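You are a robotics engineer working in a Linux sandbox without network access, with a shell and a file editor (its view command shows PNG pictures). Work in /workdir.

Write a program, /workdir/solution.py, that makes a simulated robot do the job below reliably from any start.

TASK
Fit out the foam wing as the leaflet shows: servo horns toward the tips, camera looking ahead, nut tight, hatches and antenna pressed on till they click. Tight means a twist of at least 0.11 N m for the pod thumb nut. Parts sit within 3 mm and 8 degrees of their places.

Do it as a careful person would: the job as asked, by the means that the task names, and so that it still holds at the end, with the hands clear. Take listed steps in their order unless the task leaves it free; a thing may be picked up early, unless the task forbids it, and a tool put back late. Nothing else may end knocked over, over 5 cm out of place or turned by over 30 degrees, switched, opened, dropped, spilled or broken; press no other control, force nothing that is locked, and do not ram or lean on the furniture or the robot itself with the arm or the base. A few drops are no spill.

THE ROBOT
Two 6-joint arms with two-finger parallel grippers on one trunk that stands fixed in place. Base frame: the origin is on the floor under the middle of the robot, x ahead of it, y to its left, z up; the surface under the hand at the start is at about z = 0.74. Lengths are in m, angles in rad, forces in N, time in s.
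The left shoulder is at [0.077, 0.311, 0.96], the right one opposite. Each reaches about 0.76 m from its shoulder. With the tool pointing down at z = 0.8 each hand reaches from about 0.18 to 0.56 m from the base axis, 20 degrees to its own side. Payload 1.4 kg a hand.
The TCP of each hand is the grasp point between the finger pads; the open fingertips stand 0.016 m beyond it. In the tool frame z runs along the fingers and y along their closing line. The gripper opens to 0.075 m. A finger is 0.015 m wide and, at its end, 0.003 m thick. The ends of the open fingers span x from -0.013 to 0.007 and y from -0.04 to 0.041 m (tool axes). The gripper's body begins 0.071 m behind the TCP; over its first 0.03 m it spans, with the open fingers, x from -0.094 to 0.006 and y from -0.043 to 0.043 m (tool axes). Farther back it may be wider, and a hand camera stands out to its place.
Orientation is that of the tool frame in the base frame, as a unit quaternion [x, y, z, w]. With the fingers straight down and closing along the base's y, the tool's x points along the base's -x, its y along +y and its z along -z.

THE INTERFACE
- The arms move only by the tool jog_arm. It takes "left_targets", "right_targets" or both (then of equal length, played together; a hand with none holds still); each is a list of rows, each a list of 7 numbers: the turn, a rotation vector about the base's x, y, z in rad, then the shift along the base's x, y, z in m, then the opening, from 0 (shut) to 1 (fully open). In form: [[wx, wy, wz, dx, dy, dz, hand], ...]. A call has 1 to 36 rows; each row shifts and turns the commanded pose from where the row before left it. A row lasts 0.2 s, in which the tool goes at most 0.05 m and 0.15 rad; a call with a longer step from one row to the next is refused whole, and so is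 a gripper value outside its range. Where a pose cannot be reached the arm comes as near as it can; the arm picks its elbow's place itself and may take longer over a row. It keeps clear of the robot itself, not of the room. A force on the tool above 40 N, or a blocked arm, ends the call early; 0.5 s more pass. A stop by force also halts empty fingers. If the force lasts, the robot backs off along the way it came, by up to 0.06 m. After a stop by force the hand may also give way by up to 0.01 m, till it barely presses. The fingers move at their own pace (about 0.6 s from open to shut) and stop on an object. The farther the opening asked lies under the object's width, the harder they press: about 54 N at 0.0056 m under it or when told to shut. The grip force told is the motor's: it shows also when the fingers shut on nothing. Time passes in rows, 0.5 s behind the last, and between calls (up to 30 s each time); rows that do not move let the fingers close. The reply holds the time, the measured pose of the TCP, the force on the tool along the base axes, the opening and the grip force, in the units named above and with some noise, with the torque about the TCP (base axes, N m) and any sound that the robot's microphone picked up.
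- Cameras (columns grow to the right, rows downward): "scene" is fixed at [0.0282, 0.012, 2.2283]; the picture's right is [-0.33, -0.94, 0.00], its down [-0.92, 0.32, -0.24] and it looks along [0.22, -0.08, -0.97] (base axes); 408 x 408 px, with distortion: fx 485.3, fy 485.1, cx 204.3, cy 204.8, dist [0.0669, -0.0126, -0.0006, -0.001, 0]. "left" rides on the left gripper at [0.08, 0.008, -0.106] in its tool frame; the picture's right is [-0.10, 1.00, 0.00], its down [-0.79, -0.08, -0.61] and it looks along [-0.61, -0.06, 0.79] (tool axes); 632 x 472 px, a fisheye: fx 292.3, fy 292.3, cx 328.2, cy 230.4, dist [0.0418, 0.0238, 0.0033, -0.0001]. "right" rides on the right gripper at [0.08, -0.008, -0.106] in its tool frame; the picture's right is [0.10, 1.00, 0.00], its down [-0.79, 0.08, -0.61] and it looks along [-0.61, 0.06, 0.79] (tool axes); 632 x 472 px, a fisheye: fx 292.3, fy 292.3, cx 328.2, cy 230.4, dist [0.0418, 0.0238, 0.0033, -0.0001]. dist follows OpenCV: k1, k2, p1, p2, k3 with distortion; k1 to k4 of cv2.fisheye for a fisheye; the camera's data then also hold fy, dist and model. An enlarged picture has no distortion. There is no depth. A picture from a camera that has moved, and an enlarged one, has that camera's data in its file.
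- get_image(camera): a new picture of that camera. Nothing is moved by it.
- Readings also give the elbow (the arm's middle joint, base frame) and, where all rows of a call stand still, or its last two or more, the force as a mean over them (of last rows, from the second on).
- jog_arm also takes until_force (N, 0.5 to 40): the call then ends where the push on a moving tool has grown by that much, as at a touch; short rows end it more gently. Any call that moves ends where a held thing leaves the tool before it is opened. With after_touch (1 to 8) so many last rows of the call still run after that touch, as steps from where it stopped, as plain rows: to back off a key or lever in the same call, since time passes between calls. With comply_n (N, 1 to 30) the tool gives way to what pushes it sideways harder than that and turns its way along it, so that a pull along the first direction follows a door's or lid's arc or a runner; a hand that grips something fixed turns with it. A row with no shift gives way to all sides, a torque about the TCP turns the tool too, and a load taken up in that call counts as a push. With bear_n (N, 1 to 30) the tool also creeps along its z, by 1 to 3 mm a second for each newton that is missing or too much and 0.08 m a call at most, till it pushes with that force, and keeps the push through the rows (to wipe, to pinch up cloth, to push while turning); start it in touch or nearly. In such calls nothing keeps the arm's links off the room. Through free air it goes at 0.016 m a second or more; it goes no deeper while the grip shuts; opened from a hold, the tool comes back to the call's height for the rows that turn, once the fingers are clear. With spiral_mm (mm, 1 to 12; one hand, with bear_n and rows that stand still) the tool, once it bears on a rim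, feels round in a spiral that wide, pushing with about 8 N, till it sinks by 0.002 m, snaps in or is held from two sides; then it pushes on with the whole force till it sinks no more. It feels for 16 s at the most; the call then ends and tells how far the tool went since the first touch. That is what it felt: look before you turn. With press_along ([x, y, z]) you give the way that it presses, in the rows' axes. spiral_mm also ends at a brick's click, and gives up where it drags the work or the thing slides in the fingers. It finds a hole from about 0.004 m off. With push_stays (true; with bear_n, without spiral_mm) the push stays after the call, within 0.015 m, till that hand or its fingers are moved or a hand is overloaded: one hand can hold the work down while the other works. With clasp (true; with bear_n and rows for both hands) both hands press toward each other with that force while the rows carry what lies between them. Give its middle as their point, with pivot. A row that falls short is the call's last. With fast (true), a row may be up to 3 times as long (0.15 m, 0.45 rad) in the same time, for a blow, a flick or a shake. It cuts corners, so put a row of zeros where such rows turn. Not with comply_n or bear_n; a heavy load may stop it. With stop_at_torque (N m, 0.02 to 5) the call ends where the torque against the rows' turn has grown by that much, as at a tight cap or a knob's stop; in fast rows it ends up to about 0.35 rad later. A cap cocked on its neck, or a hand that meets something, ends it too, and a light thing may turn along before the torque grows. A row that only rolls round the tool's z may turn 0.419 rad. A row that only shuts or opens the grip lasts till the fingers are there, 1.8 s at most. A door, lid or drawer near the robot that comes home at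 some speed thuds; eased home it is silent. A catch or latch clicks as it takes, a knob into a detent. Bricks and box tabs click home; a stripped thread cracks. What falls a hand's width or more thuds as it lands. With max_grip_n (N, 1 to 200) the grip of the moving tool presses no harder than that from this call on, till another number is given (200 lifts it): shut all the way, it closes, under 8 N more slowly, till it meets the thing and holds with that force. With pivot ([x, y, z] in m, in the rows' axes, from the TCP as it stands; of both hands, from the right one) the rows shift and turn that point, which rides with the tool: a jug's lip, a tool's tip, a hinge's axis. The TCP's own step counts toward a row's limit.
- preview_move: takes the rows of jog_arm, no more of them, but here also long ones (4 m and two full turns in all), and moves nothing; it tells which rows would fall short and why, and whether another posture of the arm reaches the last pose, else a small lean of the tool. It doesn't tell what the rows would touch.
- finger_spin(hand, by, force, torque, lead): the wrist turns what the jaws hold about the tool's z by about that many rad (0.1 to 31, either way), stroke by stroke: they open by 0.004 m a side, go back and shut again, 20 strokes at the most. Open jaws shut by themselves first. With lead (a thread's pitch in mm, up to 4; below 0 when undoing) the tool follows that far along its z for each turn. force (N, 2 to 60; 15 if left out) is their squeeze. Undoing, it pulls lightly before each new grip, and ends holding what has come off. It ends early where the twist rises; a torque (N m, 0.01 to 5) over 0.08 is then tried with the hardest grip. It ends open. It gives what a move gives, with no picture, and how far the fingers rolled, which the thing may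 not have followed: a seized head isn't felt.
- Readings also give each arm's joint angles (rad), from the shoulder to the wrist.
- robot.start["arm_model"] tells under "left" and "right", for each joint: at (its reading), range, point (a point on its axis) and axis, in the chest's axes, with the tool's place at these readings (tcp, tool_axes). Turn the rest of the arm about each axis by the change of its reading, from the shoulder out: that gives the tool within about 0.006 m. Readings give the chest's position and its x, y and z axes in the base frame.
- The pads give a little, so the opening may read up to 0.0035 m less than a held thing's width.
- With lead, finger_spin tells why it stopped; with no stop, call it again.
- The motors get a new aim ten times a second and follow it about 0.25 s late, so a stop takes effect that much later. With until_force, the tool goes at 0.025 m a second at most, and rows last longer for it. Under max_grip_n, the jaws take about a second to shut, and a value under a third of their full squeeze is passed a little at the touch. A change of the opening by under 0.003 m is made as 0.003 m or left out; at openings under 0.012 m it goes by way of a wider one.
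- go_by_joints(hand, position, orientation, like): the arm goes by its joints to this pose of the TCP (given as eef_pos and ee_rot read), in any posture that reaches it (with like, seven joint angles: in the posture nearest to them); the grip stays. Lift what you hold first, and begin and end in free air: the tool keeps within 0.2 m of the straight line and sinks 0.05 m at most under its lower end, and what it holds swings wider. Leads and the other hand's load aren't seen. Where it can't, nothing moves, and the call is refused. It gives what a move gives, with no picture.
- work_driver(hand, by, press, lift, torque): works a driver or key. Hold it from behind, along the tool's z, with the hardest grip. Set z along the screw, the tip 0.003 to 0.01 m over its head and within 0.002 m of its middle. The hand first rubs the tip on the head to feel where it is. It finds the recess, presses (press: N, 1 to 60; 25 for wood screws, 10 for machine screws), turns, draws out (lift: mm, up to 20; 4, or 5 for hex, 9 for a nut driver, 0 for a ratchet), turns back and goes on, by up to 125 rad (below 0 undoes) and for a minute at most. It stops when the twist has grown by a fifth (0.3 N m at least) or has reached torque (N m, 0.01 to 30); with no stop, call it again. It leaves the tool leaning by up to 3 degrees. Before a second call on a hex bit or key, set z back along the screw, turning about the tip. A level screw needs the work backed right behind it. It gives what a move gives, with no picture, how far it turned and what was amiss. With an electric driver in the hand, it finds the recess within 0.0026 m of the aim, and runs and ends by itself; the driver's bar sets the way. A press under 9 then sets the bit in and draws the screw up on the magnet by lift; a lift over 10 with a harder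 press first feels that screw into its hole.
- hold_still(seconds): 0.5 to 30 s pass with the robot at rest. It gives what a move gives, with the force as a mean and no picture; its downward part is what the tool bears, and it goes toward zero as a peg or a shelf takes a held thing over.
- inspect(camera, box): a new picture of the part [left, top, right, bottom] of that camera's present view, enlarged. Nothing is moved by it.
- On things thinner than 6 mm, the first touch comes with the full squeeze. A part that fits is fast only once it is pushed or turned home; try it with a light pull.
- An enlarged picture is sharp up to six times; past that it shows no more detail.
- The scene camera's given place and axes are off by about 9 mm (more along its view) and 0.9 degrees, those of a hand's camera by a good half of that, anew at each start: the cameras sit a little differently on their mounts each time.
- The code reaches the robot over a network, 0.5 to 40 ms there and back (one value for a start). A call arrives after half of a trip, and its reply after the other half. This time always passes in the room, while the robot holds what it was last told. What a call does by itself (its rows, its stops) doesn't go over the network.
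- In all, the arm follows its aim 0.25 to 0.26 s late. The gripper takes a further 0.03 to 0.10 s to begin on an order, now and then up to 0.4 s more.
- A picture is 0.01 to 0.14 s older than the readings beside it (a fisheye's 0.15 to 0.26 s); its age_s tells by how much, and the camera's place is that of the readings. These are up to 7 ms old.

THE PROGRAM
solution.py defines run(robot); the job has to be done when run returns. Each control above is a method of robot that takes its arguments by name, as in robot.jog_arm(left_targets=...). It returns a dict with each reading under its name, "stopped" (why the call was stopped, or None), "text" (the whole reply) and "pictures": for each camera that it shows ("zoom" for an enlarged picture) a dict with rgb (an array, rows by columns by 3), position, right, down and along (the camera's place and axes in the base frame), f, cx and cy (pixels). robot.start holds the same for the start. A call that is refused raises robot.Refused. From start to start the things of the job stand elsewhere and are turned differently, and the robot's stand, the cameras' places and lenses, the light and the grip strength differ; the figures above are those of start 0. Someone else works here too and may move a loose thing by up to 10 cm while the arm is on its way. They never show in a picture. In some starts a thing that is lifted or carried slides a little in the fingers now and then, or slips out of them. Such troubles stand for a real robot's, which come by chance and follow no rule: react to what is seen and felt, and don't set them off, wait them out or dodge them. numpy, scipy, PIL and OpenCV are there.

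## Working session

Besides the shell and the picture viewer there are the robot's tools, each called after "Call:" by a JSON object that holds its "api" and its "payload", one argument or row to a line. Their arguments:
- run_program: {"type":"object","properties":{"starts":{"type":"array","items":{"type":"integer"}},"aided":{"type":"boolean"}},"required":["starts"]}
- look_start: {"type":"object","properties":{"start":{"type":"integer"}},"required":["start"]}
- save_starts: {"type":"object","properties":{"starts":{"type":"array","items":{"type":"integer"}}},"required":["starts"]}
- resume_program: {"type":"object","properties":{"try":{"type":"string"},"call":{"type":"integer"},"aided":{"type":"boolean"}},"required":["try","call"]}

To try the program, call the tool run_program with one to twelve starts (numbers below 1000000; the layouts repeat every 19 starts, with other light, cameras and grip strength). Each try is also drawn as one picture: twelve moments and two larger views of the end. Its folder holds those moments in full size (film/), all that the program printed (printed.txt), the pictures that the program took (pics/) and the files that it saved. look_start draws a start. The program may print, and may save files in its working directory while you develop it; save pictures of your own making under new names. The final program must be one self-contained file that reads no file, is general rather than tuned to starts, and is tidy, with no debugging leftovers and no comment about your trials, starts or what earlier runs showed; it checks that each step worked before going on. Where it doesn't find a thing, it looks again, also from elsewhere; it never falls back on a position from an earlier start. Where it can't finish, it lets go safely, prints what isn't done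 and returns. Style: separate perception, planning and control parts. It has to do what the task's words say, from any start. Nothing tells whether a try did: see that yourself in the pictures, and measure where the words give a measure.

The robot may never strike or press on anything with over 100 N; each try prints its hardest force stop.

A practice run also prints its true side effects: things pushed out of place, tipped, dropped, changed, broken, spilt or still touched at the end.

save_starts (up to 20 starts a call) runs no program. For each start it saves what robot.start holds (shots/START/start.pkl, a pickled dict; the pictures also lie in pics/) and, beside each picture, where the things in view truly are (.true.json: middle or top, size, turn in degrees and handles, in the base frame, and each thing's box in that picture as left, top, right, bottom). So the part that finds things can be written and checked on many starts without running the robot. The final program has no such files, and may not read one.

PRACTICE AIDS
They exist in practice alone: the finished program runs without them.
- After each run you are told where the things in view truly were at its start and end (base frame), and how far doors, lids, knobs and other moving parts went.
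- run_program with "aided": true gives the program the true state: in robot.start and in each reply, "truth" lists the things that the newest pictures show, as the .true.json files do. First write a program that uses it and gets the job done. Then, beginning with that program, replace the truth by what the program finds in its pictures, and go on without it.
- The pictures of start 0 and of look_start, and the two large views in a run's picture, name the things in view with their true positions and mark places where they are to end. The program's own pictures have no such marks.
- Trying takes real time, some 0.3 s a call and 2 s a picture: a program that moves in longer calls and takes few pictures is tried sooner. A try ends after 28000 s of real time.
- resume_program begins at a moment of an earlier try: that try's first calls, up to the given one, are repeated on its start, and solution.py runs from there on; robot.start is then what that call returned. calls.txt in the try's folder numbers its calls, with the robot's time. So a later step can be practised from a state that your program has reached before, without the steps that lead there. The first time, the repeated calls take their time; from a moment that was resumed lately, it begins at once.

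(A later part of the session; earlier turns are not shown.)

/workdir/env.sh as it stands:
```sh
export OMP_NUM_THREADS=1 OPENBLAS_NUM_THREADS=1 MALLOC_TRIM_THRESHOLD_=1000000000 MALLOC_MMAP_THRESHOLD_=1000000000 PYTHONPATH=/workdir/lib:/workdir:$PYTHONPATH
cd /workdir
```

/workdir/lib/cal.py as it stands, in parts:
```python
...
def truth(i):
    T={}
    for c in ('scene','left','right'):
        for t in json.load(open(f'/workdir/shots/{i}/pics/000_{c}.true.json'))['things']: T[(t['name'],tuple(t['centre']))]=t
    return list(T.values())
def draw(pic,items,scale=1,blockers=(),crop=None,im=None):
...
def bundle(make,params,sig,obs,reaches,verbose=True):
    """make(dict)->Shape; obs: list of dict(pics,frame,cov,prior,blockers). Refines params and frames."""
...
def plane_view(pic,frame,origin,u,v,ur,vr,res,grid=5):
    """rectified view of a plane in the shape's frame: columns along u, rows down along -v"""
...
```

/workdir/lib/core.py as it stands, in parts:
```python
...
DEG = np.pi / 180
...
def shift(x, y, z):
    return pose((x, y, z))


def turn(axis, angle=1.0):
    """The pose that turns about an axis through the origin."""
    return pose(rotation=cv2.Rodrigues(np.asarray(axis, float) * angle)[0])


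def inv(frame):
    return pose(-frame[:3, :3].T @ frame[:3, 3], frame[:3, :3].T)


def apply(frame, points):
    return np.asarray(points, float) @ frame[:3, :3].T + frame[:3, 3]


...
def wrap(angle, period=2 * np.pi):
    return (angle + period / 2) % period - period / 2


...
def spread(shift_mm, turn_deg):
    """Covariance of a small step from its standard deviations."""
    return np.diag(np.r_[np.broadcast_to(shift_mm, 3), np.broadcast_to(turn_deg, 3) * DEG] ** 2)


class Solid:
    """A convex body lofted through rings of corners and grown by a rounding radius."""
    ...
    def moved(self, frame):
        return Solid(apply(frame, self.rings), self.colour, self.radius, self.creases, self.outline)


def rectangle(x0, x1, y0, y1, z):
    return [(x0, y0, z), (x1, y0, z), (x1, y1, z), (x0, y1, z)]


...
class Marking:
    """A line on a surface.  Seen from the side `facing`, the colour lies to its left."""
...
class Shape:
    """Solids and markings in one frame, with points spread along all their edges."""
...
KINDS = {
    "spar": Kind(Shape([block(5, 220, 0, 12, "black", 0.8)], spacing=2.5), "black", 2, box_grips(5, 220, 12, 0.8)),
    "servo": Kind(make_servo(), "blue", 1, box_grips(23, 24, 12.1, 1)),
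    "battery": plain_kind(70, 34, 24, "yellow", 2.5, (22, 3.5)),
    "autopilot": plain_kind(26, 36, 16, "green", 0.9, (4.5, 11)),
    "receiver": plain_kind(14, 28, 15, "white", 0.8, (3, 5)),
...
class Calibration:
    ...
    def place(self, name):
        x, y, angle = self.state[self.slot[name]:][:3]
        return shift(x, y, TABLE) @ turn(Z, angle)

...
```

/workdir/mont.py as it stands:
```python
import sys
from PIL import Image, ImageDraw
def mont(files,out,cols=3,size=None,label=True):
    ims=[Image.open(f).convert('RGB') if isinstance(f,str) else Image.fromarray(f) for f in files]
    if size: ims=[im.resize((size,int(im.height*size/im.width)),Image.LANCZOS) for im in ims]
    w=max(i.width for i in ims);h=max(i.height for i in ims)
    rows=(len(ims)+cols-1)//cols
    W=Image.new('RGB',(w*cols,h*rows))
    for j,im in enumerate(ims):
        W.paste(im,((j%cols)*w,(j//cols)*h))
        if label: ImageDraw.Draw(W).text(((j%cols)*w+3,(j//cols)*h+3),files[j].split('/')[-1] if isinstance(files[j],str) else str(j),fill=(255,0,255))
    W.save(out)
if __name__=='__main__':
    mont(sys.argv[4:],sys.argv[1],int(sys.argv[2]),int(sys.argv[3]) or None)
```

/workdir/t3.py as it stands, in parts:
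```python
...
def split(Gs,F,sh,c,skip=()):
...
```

View /workdir/v/a.png

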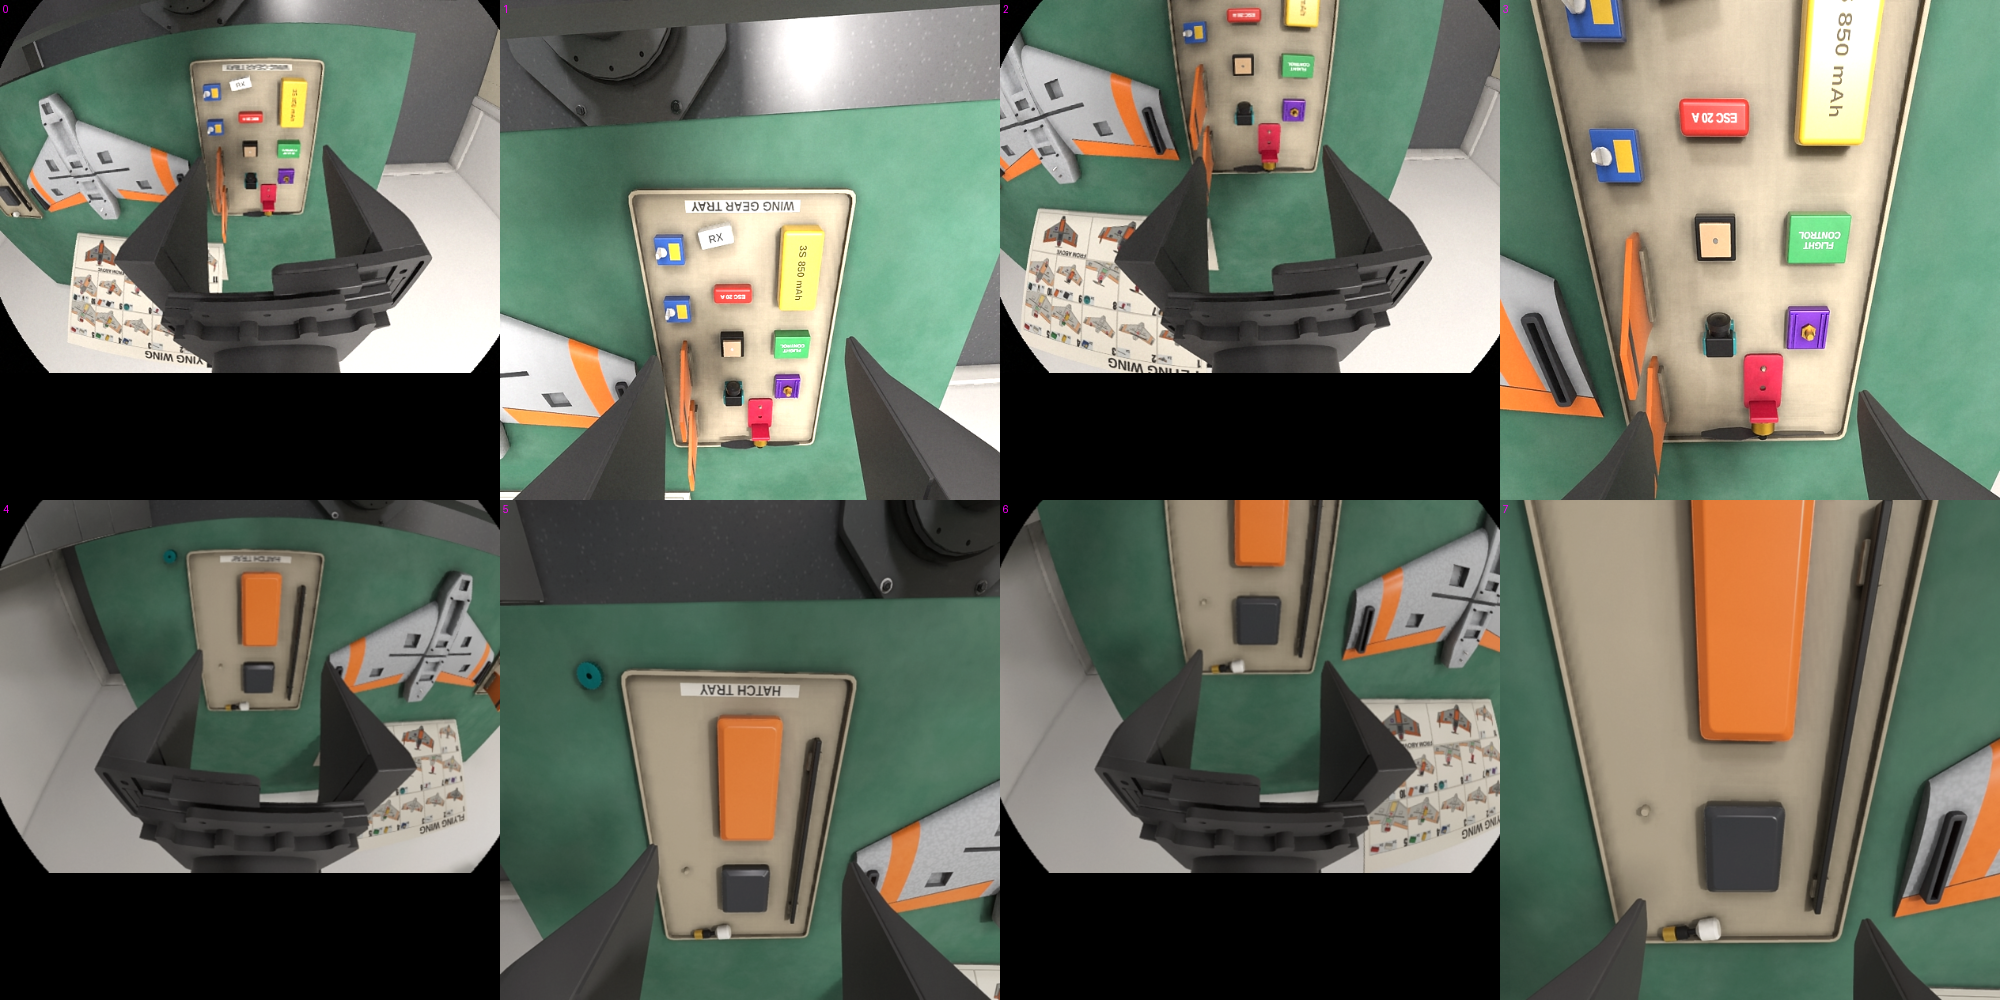

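```bash
cd /workdir; source env.sh; cat > t1.py <<'E'
from cal import *
def load(i):
    C,V=pickle.load(open(f'v/survey{i}.pkl','rb'))
    for v in V.values():
        for p in v.pictures: p.rgb=p.rgb.astype(np.float32)
    return C,V
# look at tray corners, rectified
ims=[]
for i,h,t in((0,'left','gear tray'),(0,'right','hatch tray'),(5,'right','hatch tray')):
    C,V=load(i); v=V[h,0]; fr=inv(v.camera)@C.place(t)
    ims.append(plane_view(v.pictures[1],fr,(0,0,12),X,Y,(-170,170),(-110,110),0.4,grid=20))
mont(ims,'v/a.png',2)
E
python3 t1.py
```

```text
(no output)
```

View /workdir/v/a.png

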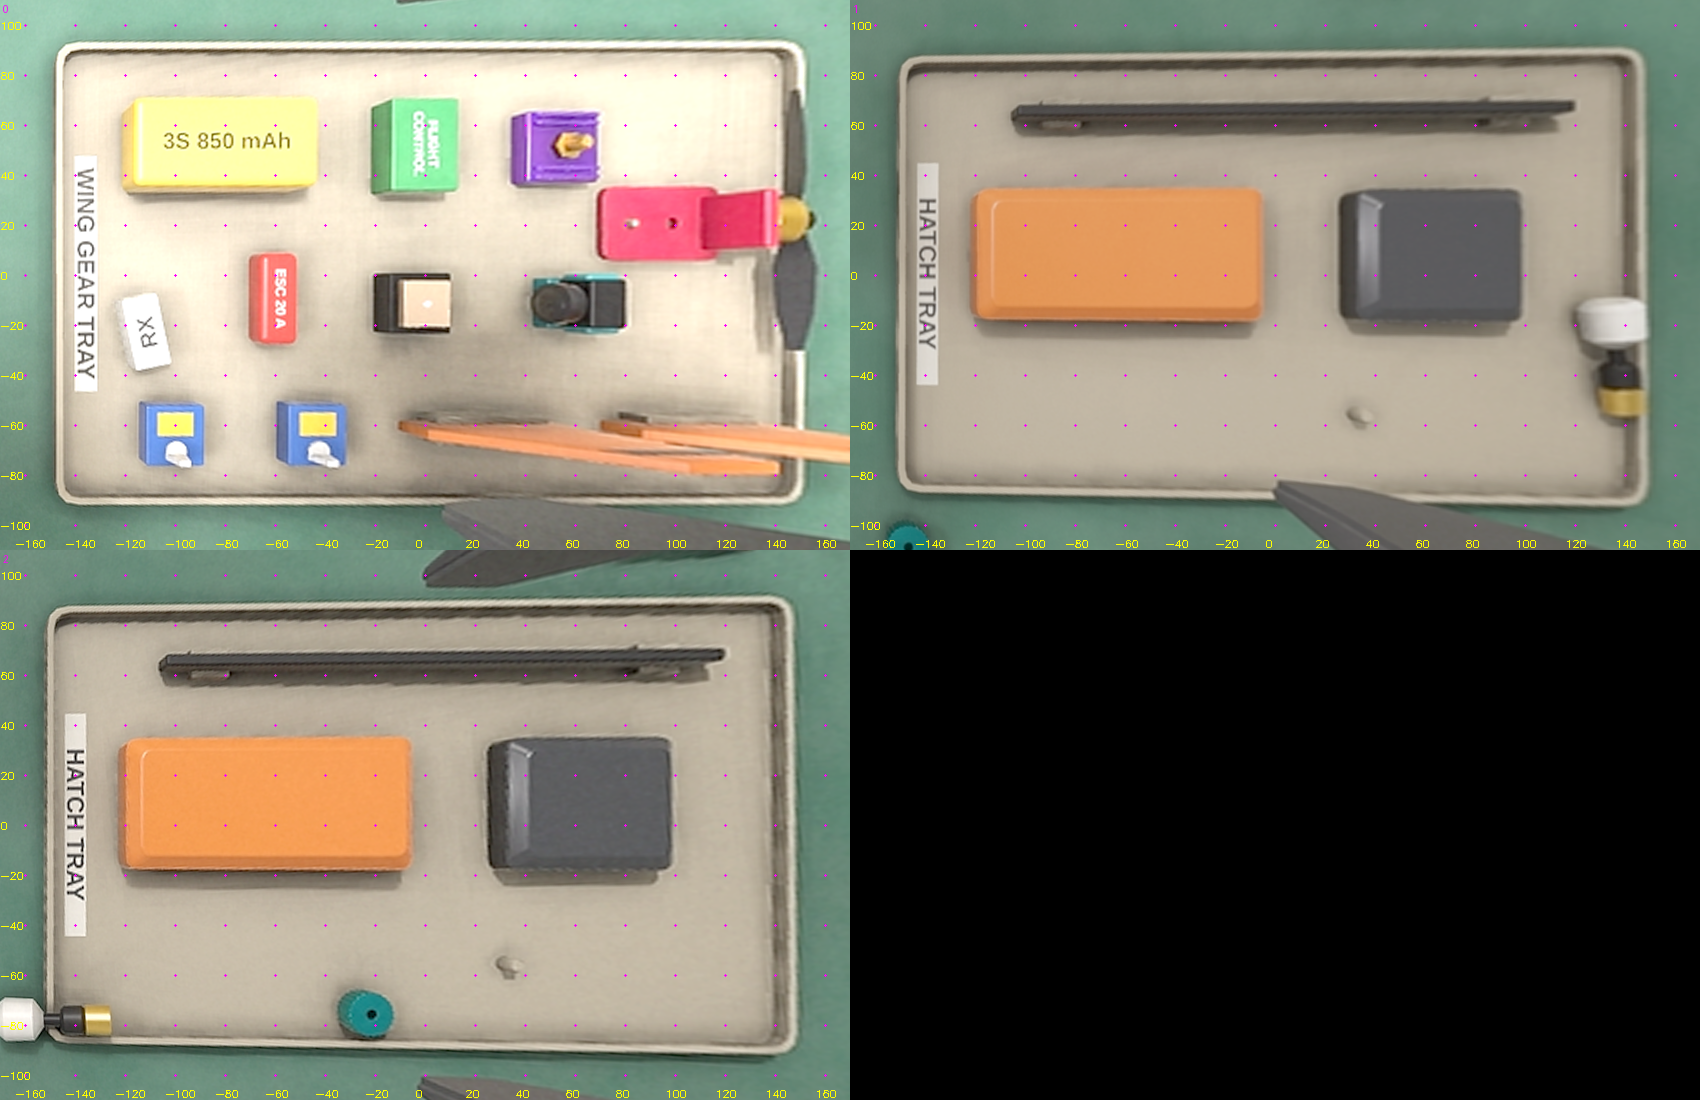

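```bash
cd /workdir; source env.sh; cat >> lib/cal.py <<'E'
def load_survey(i):
    C,V=pickle.load(open(f'/workdir/v/survey{i}.pkl','rb'))
    for v in V.values():
        for p in v.pictures: p.rgb=p.rgb.astype(np.float32)
    return C,V
def rounded(a,b,r,z,n=3):
    P=[]
    for k,(sx,sy) in enumerate(((1,1),(-1,1),(-1,-1),(1,-1))):
        for t in np.linspace(0,np.pi/2,n+1)+k*np.pi/2: P.append((sx*(a-r)+r*np.cos(t),sy*(b-r)+r*np.sin(t),z))
    return P
E
cat > t1.py <<'E'
from cal import *
def make(p):
    a,b=p['L']/2,p['W']/2
    ms=[]
    s=[Solid([rounded(a-i,b-i,p['r'],z) for i,z in ((p['ins'],0),(0,p['H']))],'tray',creases=False)]
    if 'hx' in p:
        s+= [KINDS['nose hatch'].shape.solids[0].moved(shift(p['hx'],p['hy'],4)),KINDS['tail hatch'].shape.solids[0].moved(shift(p['tx'],p['ty'],4))]
    return Shape(s,ms,spacing=4)
for h,t,P in (('right','hatch tray',dict(L=298,W=175,r=8,H=12,ins=0)),('left','gear tray',dict(L=298,W=185,r=8,H=12,ins=0))):
    obs=[]
    for i in (0,2,3,5,6,7,8,9,13,16):
        C,V=load_survey(i); v=V[h,0]
        obs.append(dict(pics=v.pictures[1:],frame=inv(v.camera)@C.place(t),cov=spread(30,5),blockers=v.blockers))
    P=bundle(make,P,{'*':5,'L':0,'ins':0},obs,(5,4,3,2,1.5,1.5))
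    ims=[draw(o['pics'][0],[(make(P),o['frame'])],1.5,o['blockers'],crop=700) for o in obs[:2]]
    mont(ims,f'v/{h}.png',2)
mont(['v/left.png','v/right.png'],'v/a.png',1)
E
python3 t1.py
```

```text
support [0.81 0.82 0.83 0.84 0.8  0.83 0.74 0.82 0.84 0.84] rms [0.16 0.24 0.16 0.15 0.16 0.14 0.15 0.13 0.13 0.12]
W=185.33, r=9.47, H=-10.93(±1.0)
support [0.79 0.63 0.69 0.69 0.76 0.78 0.74 0.81 0.81 0.84] rms [0.19 0.32 0.14 0.28 0.26 0.26 0.24 0.19 0.11 0.1 ]
W=184.24, r=7.87(±0.3), H=6.44(±0.9)
```

View /workdir/v/a.png

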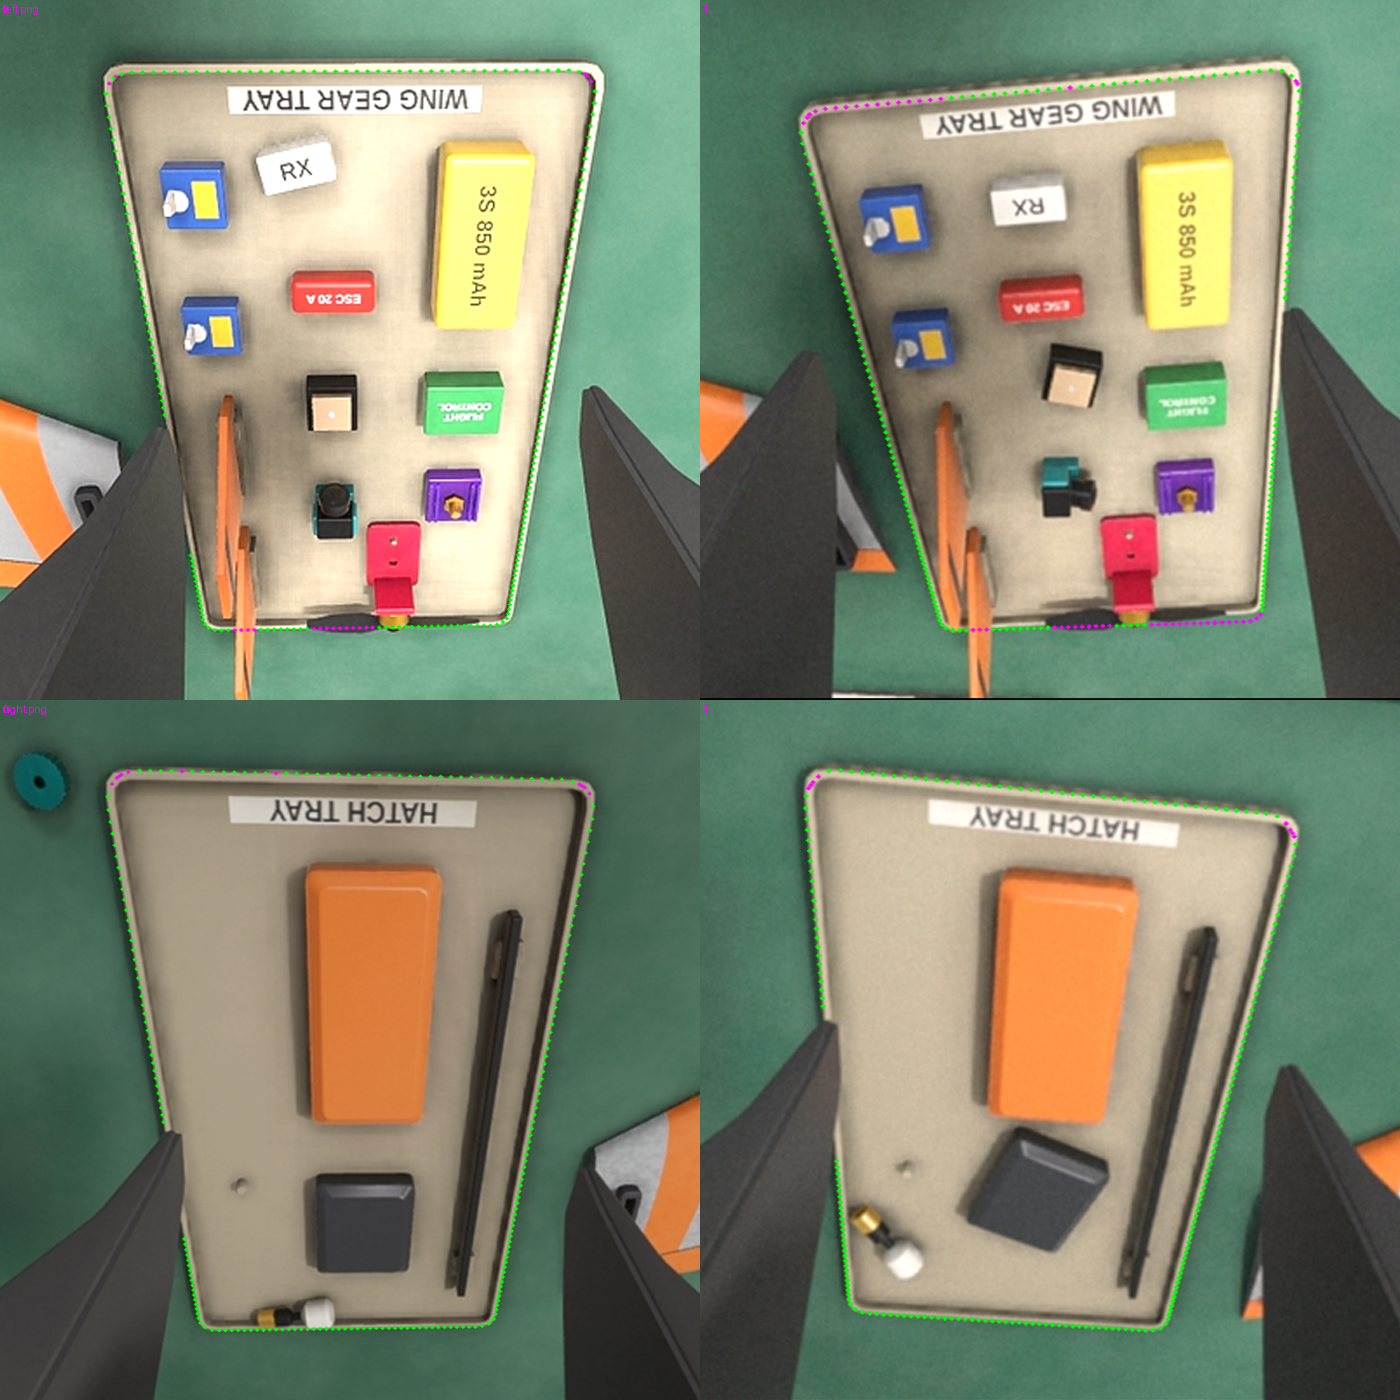

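```bash
cd /workdir; source env.sh; cat > t1.py <<'E'
from cal import *
NAMES={'carbon spar':'spar','wing battery':'battery','radio receiver':'receiver','autopilot module':'autopilot','motor driver':'motor driver','wing camera':'camera','satellite receiver':'satellite','video transmitter':'transmitter','servo':'servo','wing fin':'fin','motor pod':'pod','nose hatch':'nose hatch','tail hatch':'tail hatch'}
for i in range(19):
    T=truth(i); out=[]
    for anchor,names in (('carbon spar',('nose hatch','tail hatch')),('wing fin',('wing battery','autopilot module','video transmitter','satellite receiver','motor driver','radio receiver','wing camera','servo','motor pod'))):
        A=[t for t in T if t['name']==anchor]
        if not A: out.append('no '+anchor); continue
        a=min(A,key=lambda t:t['centre'][0]); ang=wrap((a['yaw']+(90 if anchor=='wing fin' else 0))*DEG,np.pi)
        if len(A)==2:
            d=np.array(max(A,key=lambda t:t['centre'][0])['centre'])-a['centre']; ang=np.arctan2(d[1],d[0])
        F=shift(*np.array(a['centre'][:2])*1000,0)@turn(Z,ang)
        for n in names:
            for t in T:
                if t['name']==n: p=apply(inv(F),np.array(t['centre'])*1000); out.append(f"{n.split()[-1][:4]} {p[0]:.0f},{p[1]:.0f},{wrap(t['yaw']+90-ang/DEG,360):.0f}")
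    print(i,' | '.join(out))
print(set(t['name'] for i in range(19) for t in truth(i)))
E
python3 t1.py
```

```text
0 hatc -70,-60,0 | hatc 57,-61,0 | batt -117,110,1 | modu -37,111,1 | tran 21,112,1 | rece -36,49,1 | driv -92,50,1 | rece -144,37,-167 | came 22,49,1 | serv -131,-4,1 | serv -75,-4,1 | pod 76,82,1
1 hatc -6,-65,176 | hatc 105,-102,75 | batt -115,113,-1 | modu -35,113,-1 | tran 23,112,-1 | rece -35,51,-1 | driv -91,52,-1 | rece -135,54,-1 | came 10,58,-87 | serv -131,-1,-1 | serv -75,-1,-1 | pod 78,81,-1
2 hatc -70,-60,0 | hatc 40,-60,158 | batt -115,112,0 | modu -35,112,0 | tran 23,112,0 | rece -50,61,-107 | driv -91,52,0 | rece -135,52,0 | came 12,54,-94 | serv -131,-2,0 | serv -75,-2,0 | pod 77,82,0
3 hatc -70,-60,0 | hatc 58,-60,0 | batt -117,127,169 | modu -43,47,76 | tran 8,129,98 | rece -151,4,-107 | driv 13,38,30 | rece -135,52,0 | came 65,47,-23 | serv -97,57,52 | serv -92,12,-30 | pod 273,21,18
4 hatc -85,-88,-110 | hatc 44,-62,169 | batt -115,112,0 | modu -92,57,14 | tran 23,112,0 | rece -35,50,0 | driv -207,20,179 | rece -134,66,19 | came 23,50,0 | serv -142,-10,-89 | serv -75,-2,0 | pod 77,82,0
5 hatc -70,-60,0 | hatc 58,-61,0 | batt -100,123,169 | modu -35,112,0 | tran -74,-11,1 | rece -35,50,0 | driv -91,52,0 | rece -130,30,110 | came 23,50,0 | serv -142,-8,89 | serv -185,165,-35 | pod 77,82,0
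6 hatc -70,-60,0 | hatc 58,-60,0 | batt -115,112,0 | modu -46,124,9 | tran 23,112,0 | rece -35,50,0 | driv -81,54,-174 | rece -135,52,0 | came 11,66,-6 | serv -131,-2,0 | serv -75,-2,0 | pod 77,82,0
7 hatc -70,-60,0 | hatc 100,-55,163 | batt -115,112,0 | modu -25,112,69 | tran 23,112,0 | rece -35,50,0 | driv -97,164,-84 | rece -135,35,-60 | came -182,57,-176 | serv -131,-2,0 | serv -75,-2,0 | pod 77,82,0
8 hatc -71,-60,0 | hatc 89,-120,19 | batt -115,111,1 | modu -27,98,51 | tran 23,112,1 | rece -35,50,1 | driv -91,51,1 | rece -134,51,1 | serv -131,-3,1 | serv -90,-5,143 | pod 77,82,1
9 hatc -70,-60,0 | hatc 104,-90,-103 | batt -115,112,-1 | modu -35,112,-1 | tran 23,113,-1 | rece -34,50,-1 | driv -90,53,-1 | rece -134,53,-1 | came 23,51,-1 | serv -131,-1,-1 | serv -75,-2,-1 | pod 77,82,-1
10 hatc -71,-60,0 | hatc 57,-60,0 | batt -115,113,-0 | modu -35,112,-0 | tran 24,112,-0 | rece -34,50,-0 | driv 120,164,-111 | rece -135,52,-0 | came 23,50,-0 | serv -154,-4,122 | serv -75,-2,-0 | pod 77,82,-0
11 hatc -70,-61,0 | hatc 58,-59,0 | batt -114,113,-1 | modu -34,112,-1 | tran 24,112,-1 | rece -34,50,-1 | driv -98,63,33 | rece -134,54,-1 | came 23,50,-1 | serv -131,-0,-1 | serv -89,-1,122 | pod 78,82,-1
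12 hatc -69,-61,0 | hatc 42,-74,14 | batt -115,112,0 | modu -35,112,0 | tran 23,112,0 | rece -35,50,0 | driv -91,52,0 | rece -159,54,172 | came 11,66,-95 | serv -131,-2,0 | serv -75,-2,0 | pod 77,82,0
13 hatc -71,-60,0 | hatc 57,-61,0 | batt -115,113,-0 | modu -35,113,-0 | tran 23,112,-0 | rece -35,51,-0 | driv -91,52,-0 | rece -135,52,-0 | came 22,50,-0 | serv -131,-2,-0 | serv -77,-12,158 | pod 77,82,-0
14 hatc -70,-59,0 | hatc 58,-60,0 | batt -115,112,0 | modu -27,124,31 | tran 23,112,0 | rece -35,50,0 | driv -91,52,0 | rece -135,52,0 | came 23,50,0 | serv -115,-5,-157 | serv -75,-2,0 | pod 77,82,0
15 hatc -70,-60,0 | hatc 60,-100,-143 | batt -115,112,0 | modu -35,112,0 | tran 23,113,0 | rece -34,50,0 | driv 15,-52,-107 | rece -135,52,0 | came 23,50,0 | serv -131,-2,0 | serv -75,-1,0 | pod 77,82,0
16 hatc -70,-60,0 | hatc 94,-58,-77 | batt -114,113,0 | modu -48,110,-177 | tran -2,102,-121 | rece -35,51,0 | driv -91,53,0 | rece -135,53,0 | came 23,50,0 | serv -131,-1,0 | serv -75,-1,0 | pod 78,82,0
17 hatc -69,-60,0 | hatc 101,-114,15 | batt -115,112,0 | modu -35,112,0 | tran 23,112,0 | rece -35,50,0 | driv -87,63,-160 | rece -135,52,0 | came 9,58,131 | serv -131,-2,0 | serv -75,-2,0 | pod 77,82,0
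18 hatc -70,-59,0 | hatc 58,-60,0 | batt -115,112,-0 | modu -46,111,84 | tran 23,112,-0 | rece -35,50,-0 | driv -91,51,-0 | rece -135,52,-0 | came 23,50,-0 | serv -144,-3,-7 | serv -74,-2,-0 | pod 77,82,-0
{'wing battery', 'motor pod', 'carbon spar', 'servo', 'autopilot module', 'motor driver', 'nose hatch', 'pod thumb nut', 'radio receiver', 'wing camera', 'video transmitter', 'satellite receiver', 'tail hatch', 'wing fin', 'foam wing'}
```

```bash
cd /workdir; source env.sh; cat > t1.py <<'E'
from cal import *
def make(p,key):
    a,b=p['L']/2,p['W']/2
    ms=[Marking(rounded(a,b,p['r'],p['H']),'tray'),Marking(rectangle(p['l0'],p['l1'],-p['w'+key],p['w'+key],4),'white')]
    o=shift(p['x'+key],p['y'+key],4)
    items={'h':(('nose hatch',-70,-60),('tail hatch',58,-60),('spar',0,0)),'g':(('battery',-115,112),('autopilot',-35,112),('transmitter',23,112),('satellite',-35,50),('motor driver',-91,52))}[key]
    s=[q.moved(o@shift(x,y,0)@turn(Z,np.pi/2*(n=='spar'))) for n,x,y in items for q in KINDS[n].shape.solids]
    return Shape(s,ms,spacing=3)
obs=[]
for h,t,key,L in (('right','hatch tray','h',(0,3,5,6,10,13,18)),('left','gear tray','g',(0,1,9,12,13))):
    for i in L:
        C,V=load_survey(i)
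        for k in (0,1):
            v=V[h,k]; obs.append(dict(pics=v.pictures[1:],frame=inv(v.camera)@C.place(t),cov=spread(30,5),blockers=v.blockers,key=key))
P=dict(L=298,W=184,r=8,H=12,l0=-140,l1=-131,wh=46,wg=47,xh=6,yh=70,xg=30,yg=-60)
P=bundle(make,P,{'*':5},obs,(8,6,4,3,2,1.5,1.5))
mont([draw(o['pics'][0],[(make(P,o['key']),o['frame'])],1.5,o['blockers'],crop=700) for o in obs[:2]+obs[14:16]],'v/a.png',2)
E
python3 t1.py
```

```text
support [0.76 0.73 0.72 0.73 0.77 0.73 0.73 0.73 0.72 0.72 0.76 0.74 0.74 0.71 0.74 0.82 0.79 0.75 0.79 0.81 0.7  0.8  0.78 0.74] rms [0.27 0.2  0.32 0.18 0.29 0.21 0.33 0.2  0.28 0.23 0.24 0.19 0.26 0.22 0.21 0.12 0.22 0.17 0.23 0.17 0.29 0.15 0.2  0.14]
L=300.18, W=183.14, r=8.37, H=10.28, l0=-141.67, l1=-132.27, wh=49.52, wg=49.57, xh=8.26, yh=69.32, xg=27.14, yg=-60.57
```

View /workdir/v/a.png

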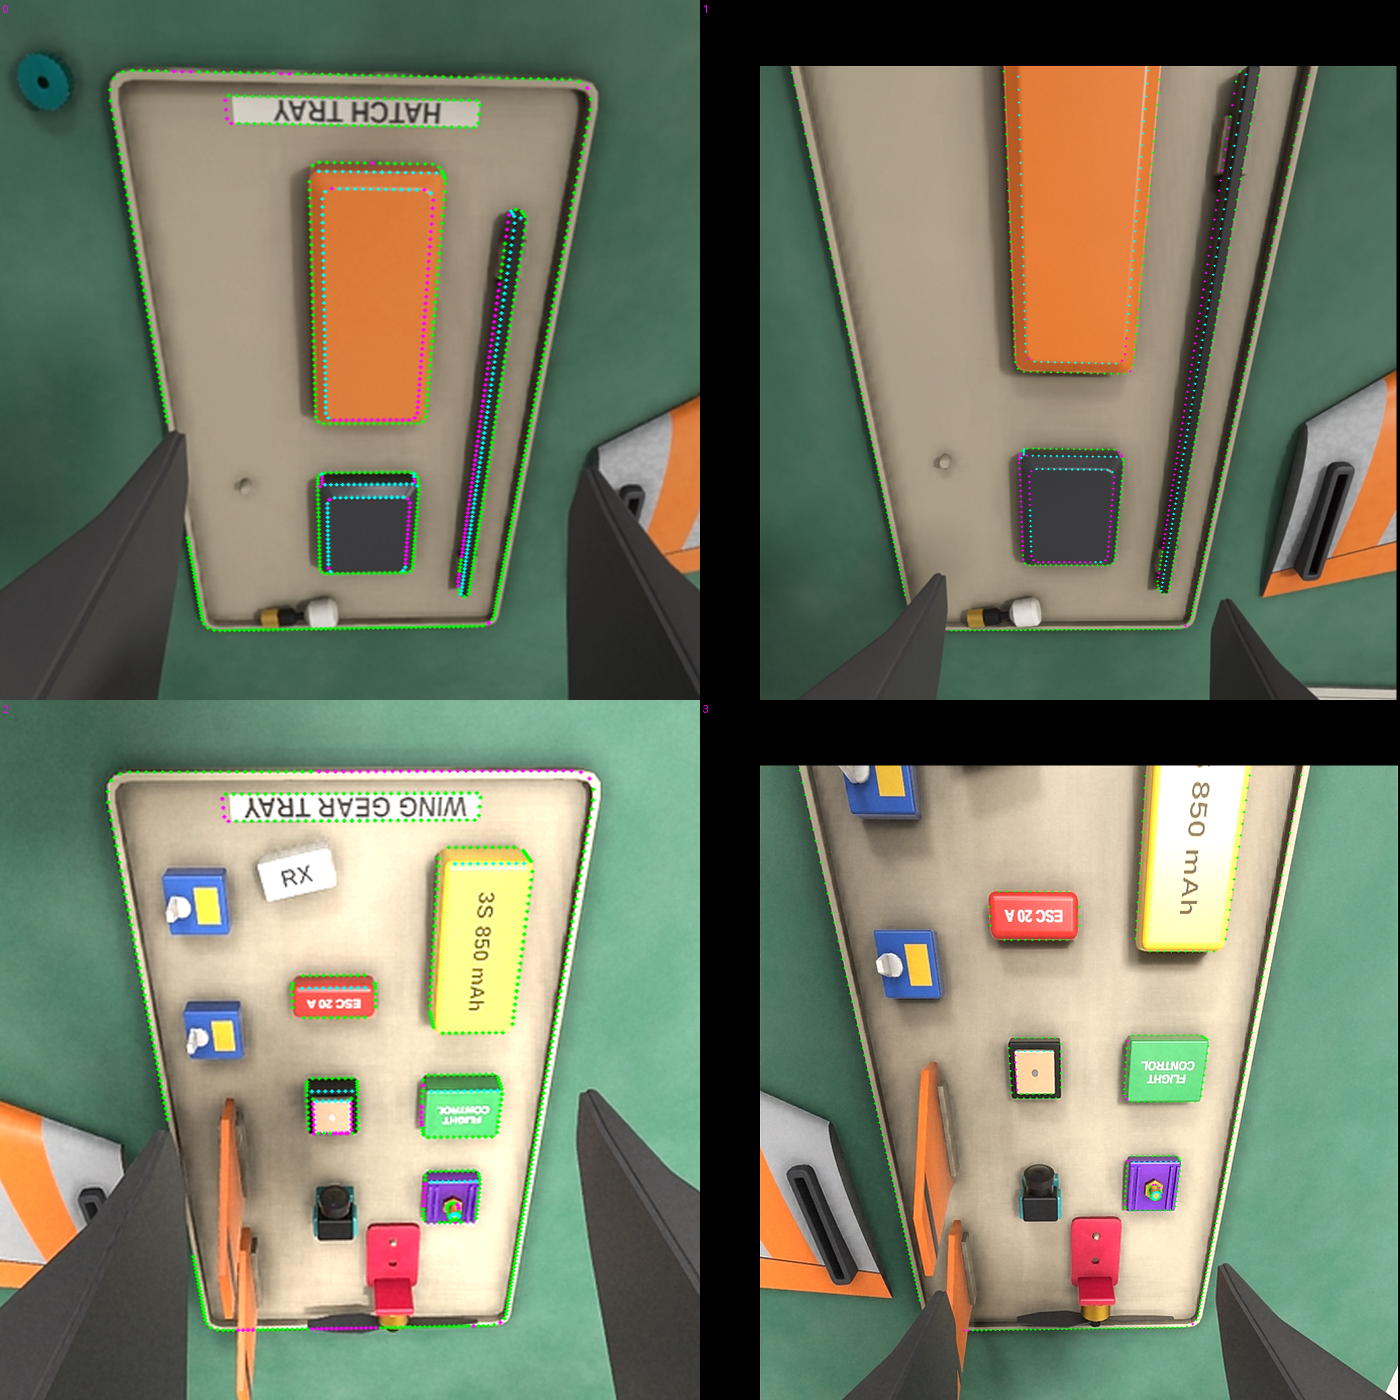

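```bash
cd /workdir; source env.sh; python3 - <<'E'
import re
s=open('t1.py').read()
s=s.replace("-p['w'+key],p['w'+key]","-p['v'+key],p['w'+key]").replace("P=dict(L=298,W=184,r=8,H=12,l0=-140,l1=-131,wh=46,wg=47,xh=6,yh=70,xg=30,yg=-60)","P=dict(L=300,W=184,r=8,H=11,l0=-141.6,l1=-132.3,wh=48,wg=48,vh=48,vg=48,xh=8,yh=70,xg=27,yg=-60,t=3)").replace("(8,6,4,3,2,1.5,1.5)","(4,3,2,2,1.5,1.5,1,1,1)")
s=s.replace("Marking(rectangle(p['l0']","Marking(rounded(a-p['t'],b-p['t'],p['r']-p['t'],p['H']),'hollow'),Marking(rectangle(p['l0']")
open('t1.py','w').write(s)
E
python3 t1.py; python3 - <<'E'
from cal import *
C,V=load_survey(0); ims=[]
for h,t in (('left','gear tray'),('right','hatch tray')):
    v=V[h,0]; p=v.pictures[1]
    for c in ((150,260),(440,260)) if h=='left' else ((150,230),(440,230)):
        ims.append(cv2.resize(p.rgb[c[1]-60:c[1]+40,c[0]-50:c[0]+50].astype(np.uint8),None,fx=4,fy=4,interpolation=cv2.INTER_CUBIC))
mont(ims,'v/b.png',4)
E
```

```text
support [0.78 0.75 0.76 0.76 0.8  0.77 0.77 0.77 0.76 0.76 0.79 0.77 0.76 0.75 0.74 0.83 0.78 0.77 0.79 0.79 0.53 0.76 0.79 0.75] rms [0.24 0.17 0.29 0.15 0.26 0.18 0.31 0.17 0.26 0.2  0.21 0.16 0.26 0.18 0.2  0.12 0.21 0.15 0.21 0.15 0.35 0.14 0.2  0.13]
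L=300.59, W=186.47, r=8.80, H=9.43, l0=-141.90, l1=-132.56, wh=48.10, wg=48.23, vh=48.25, vg=48.20, xh=8.00, yh=67.90, xg=26.86, yg=-61.94, t=2.84
```

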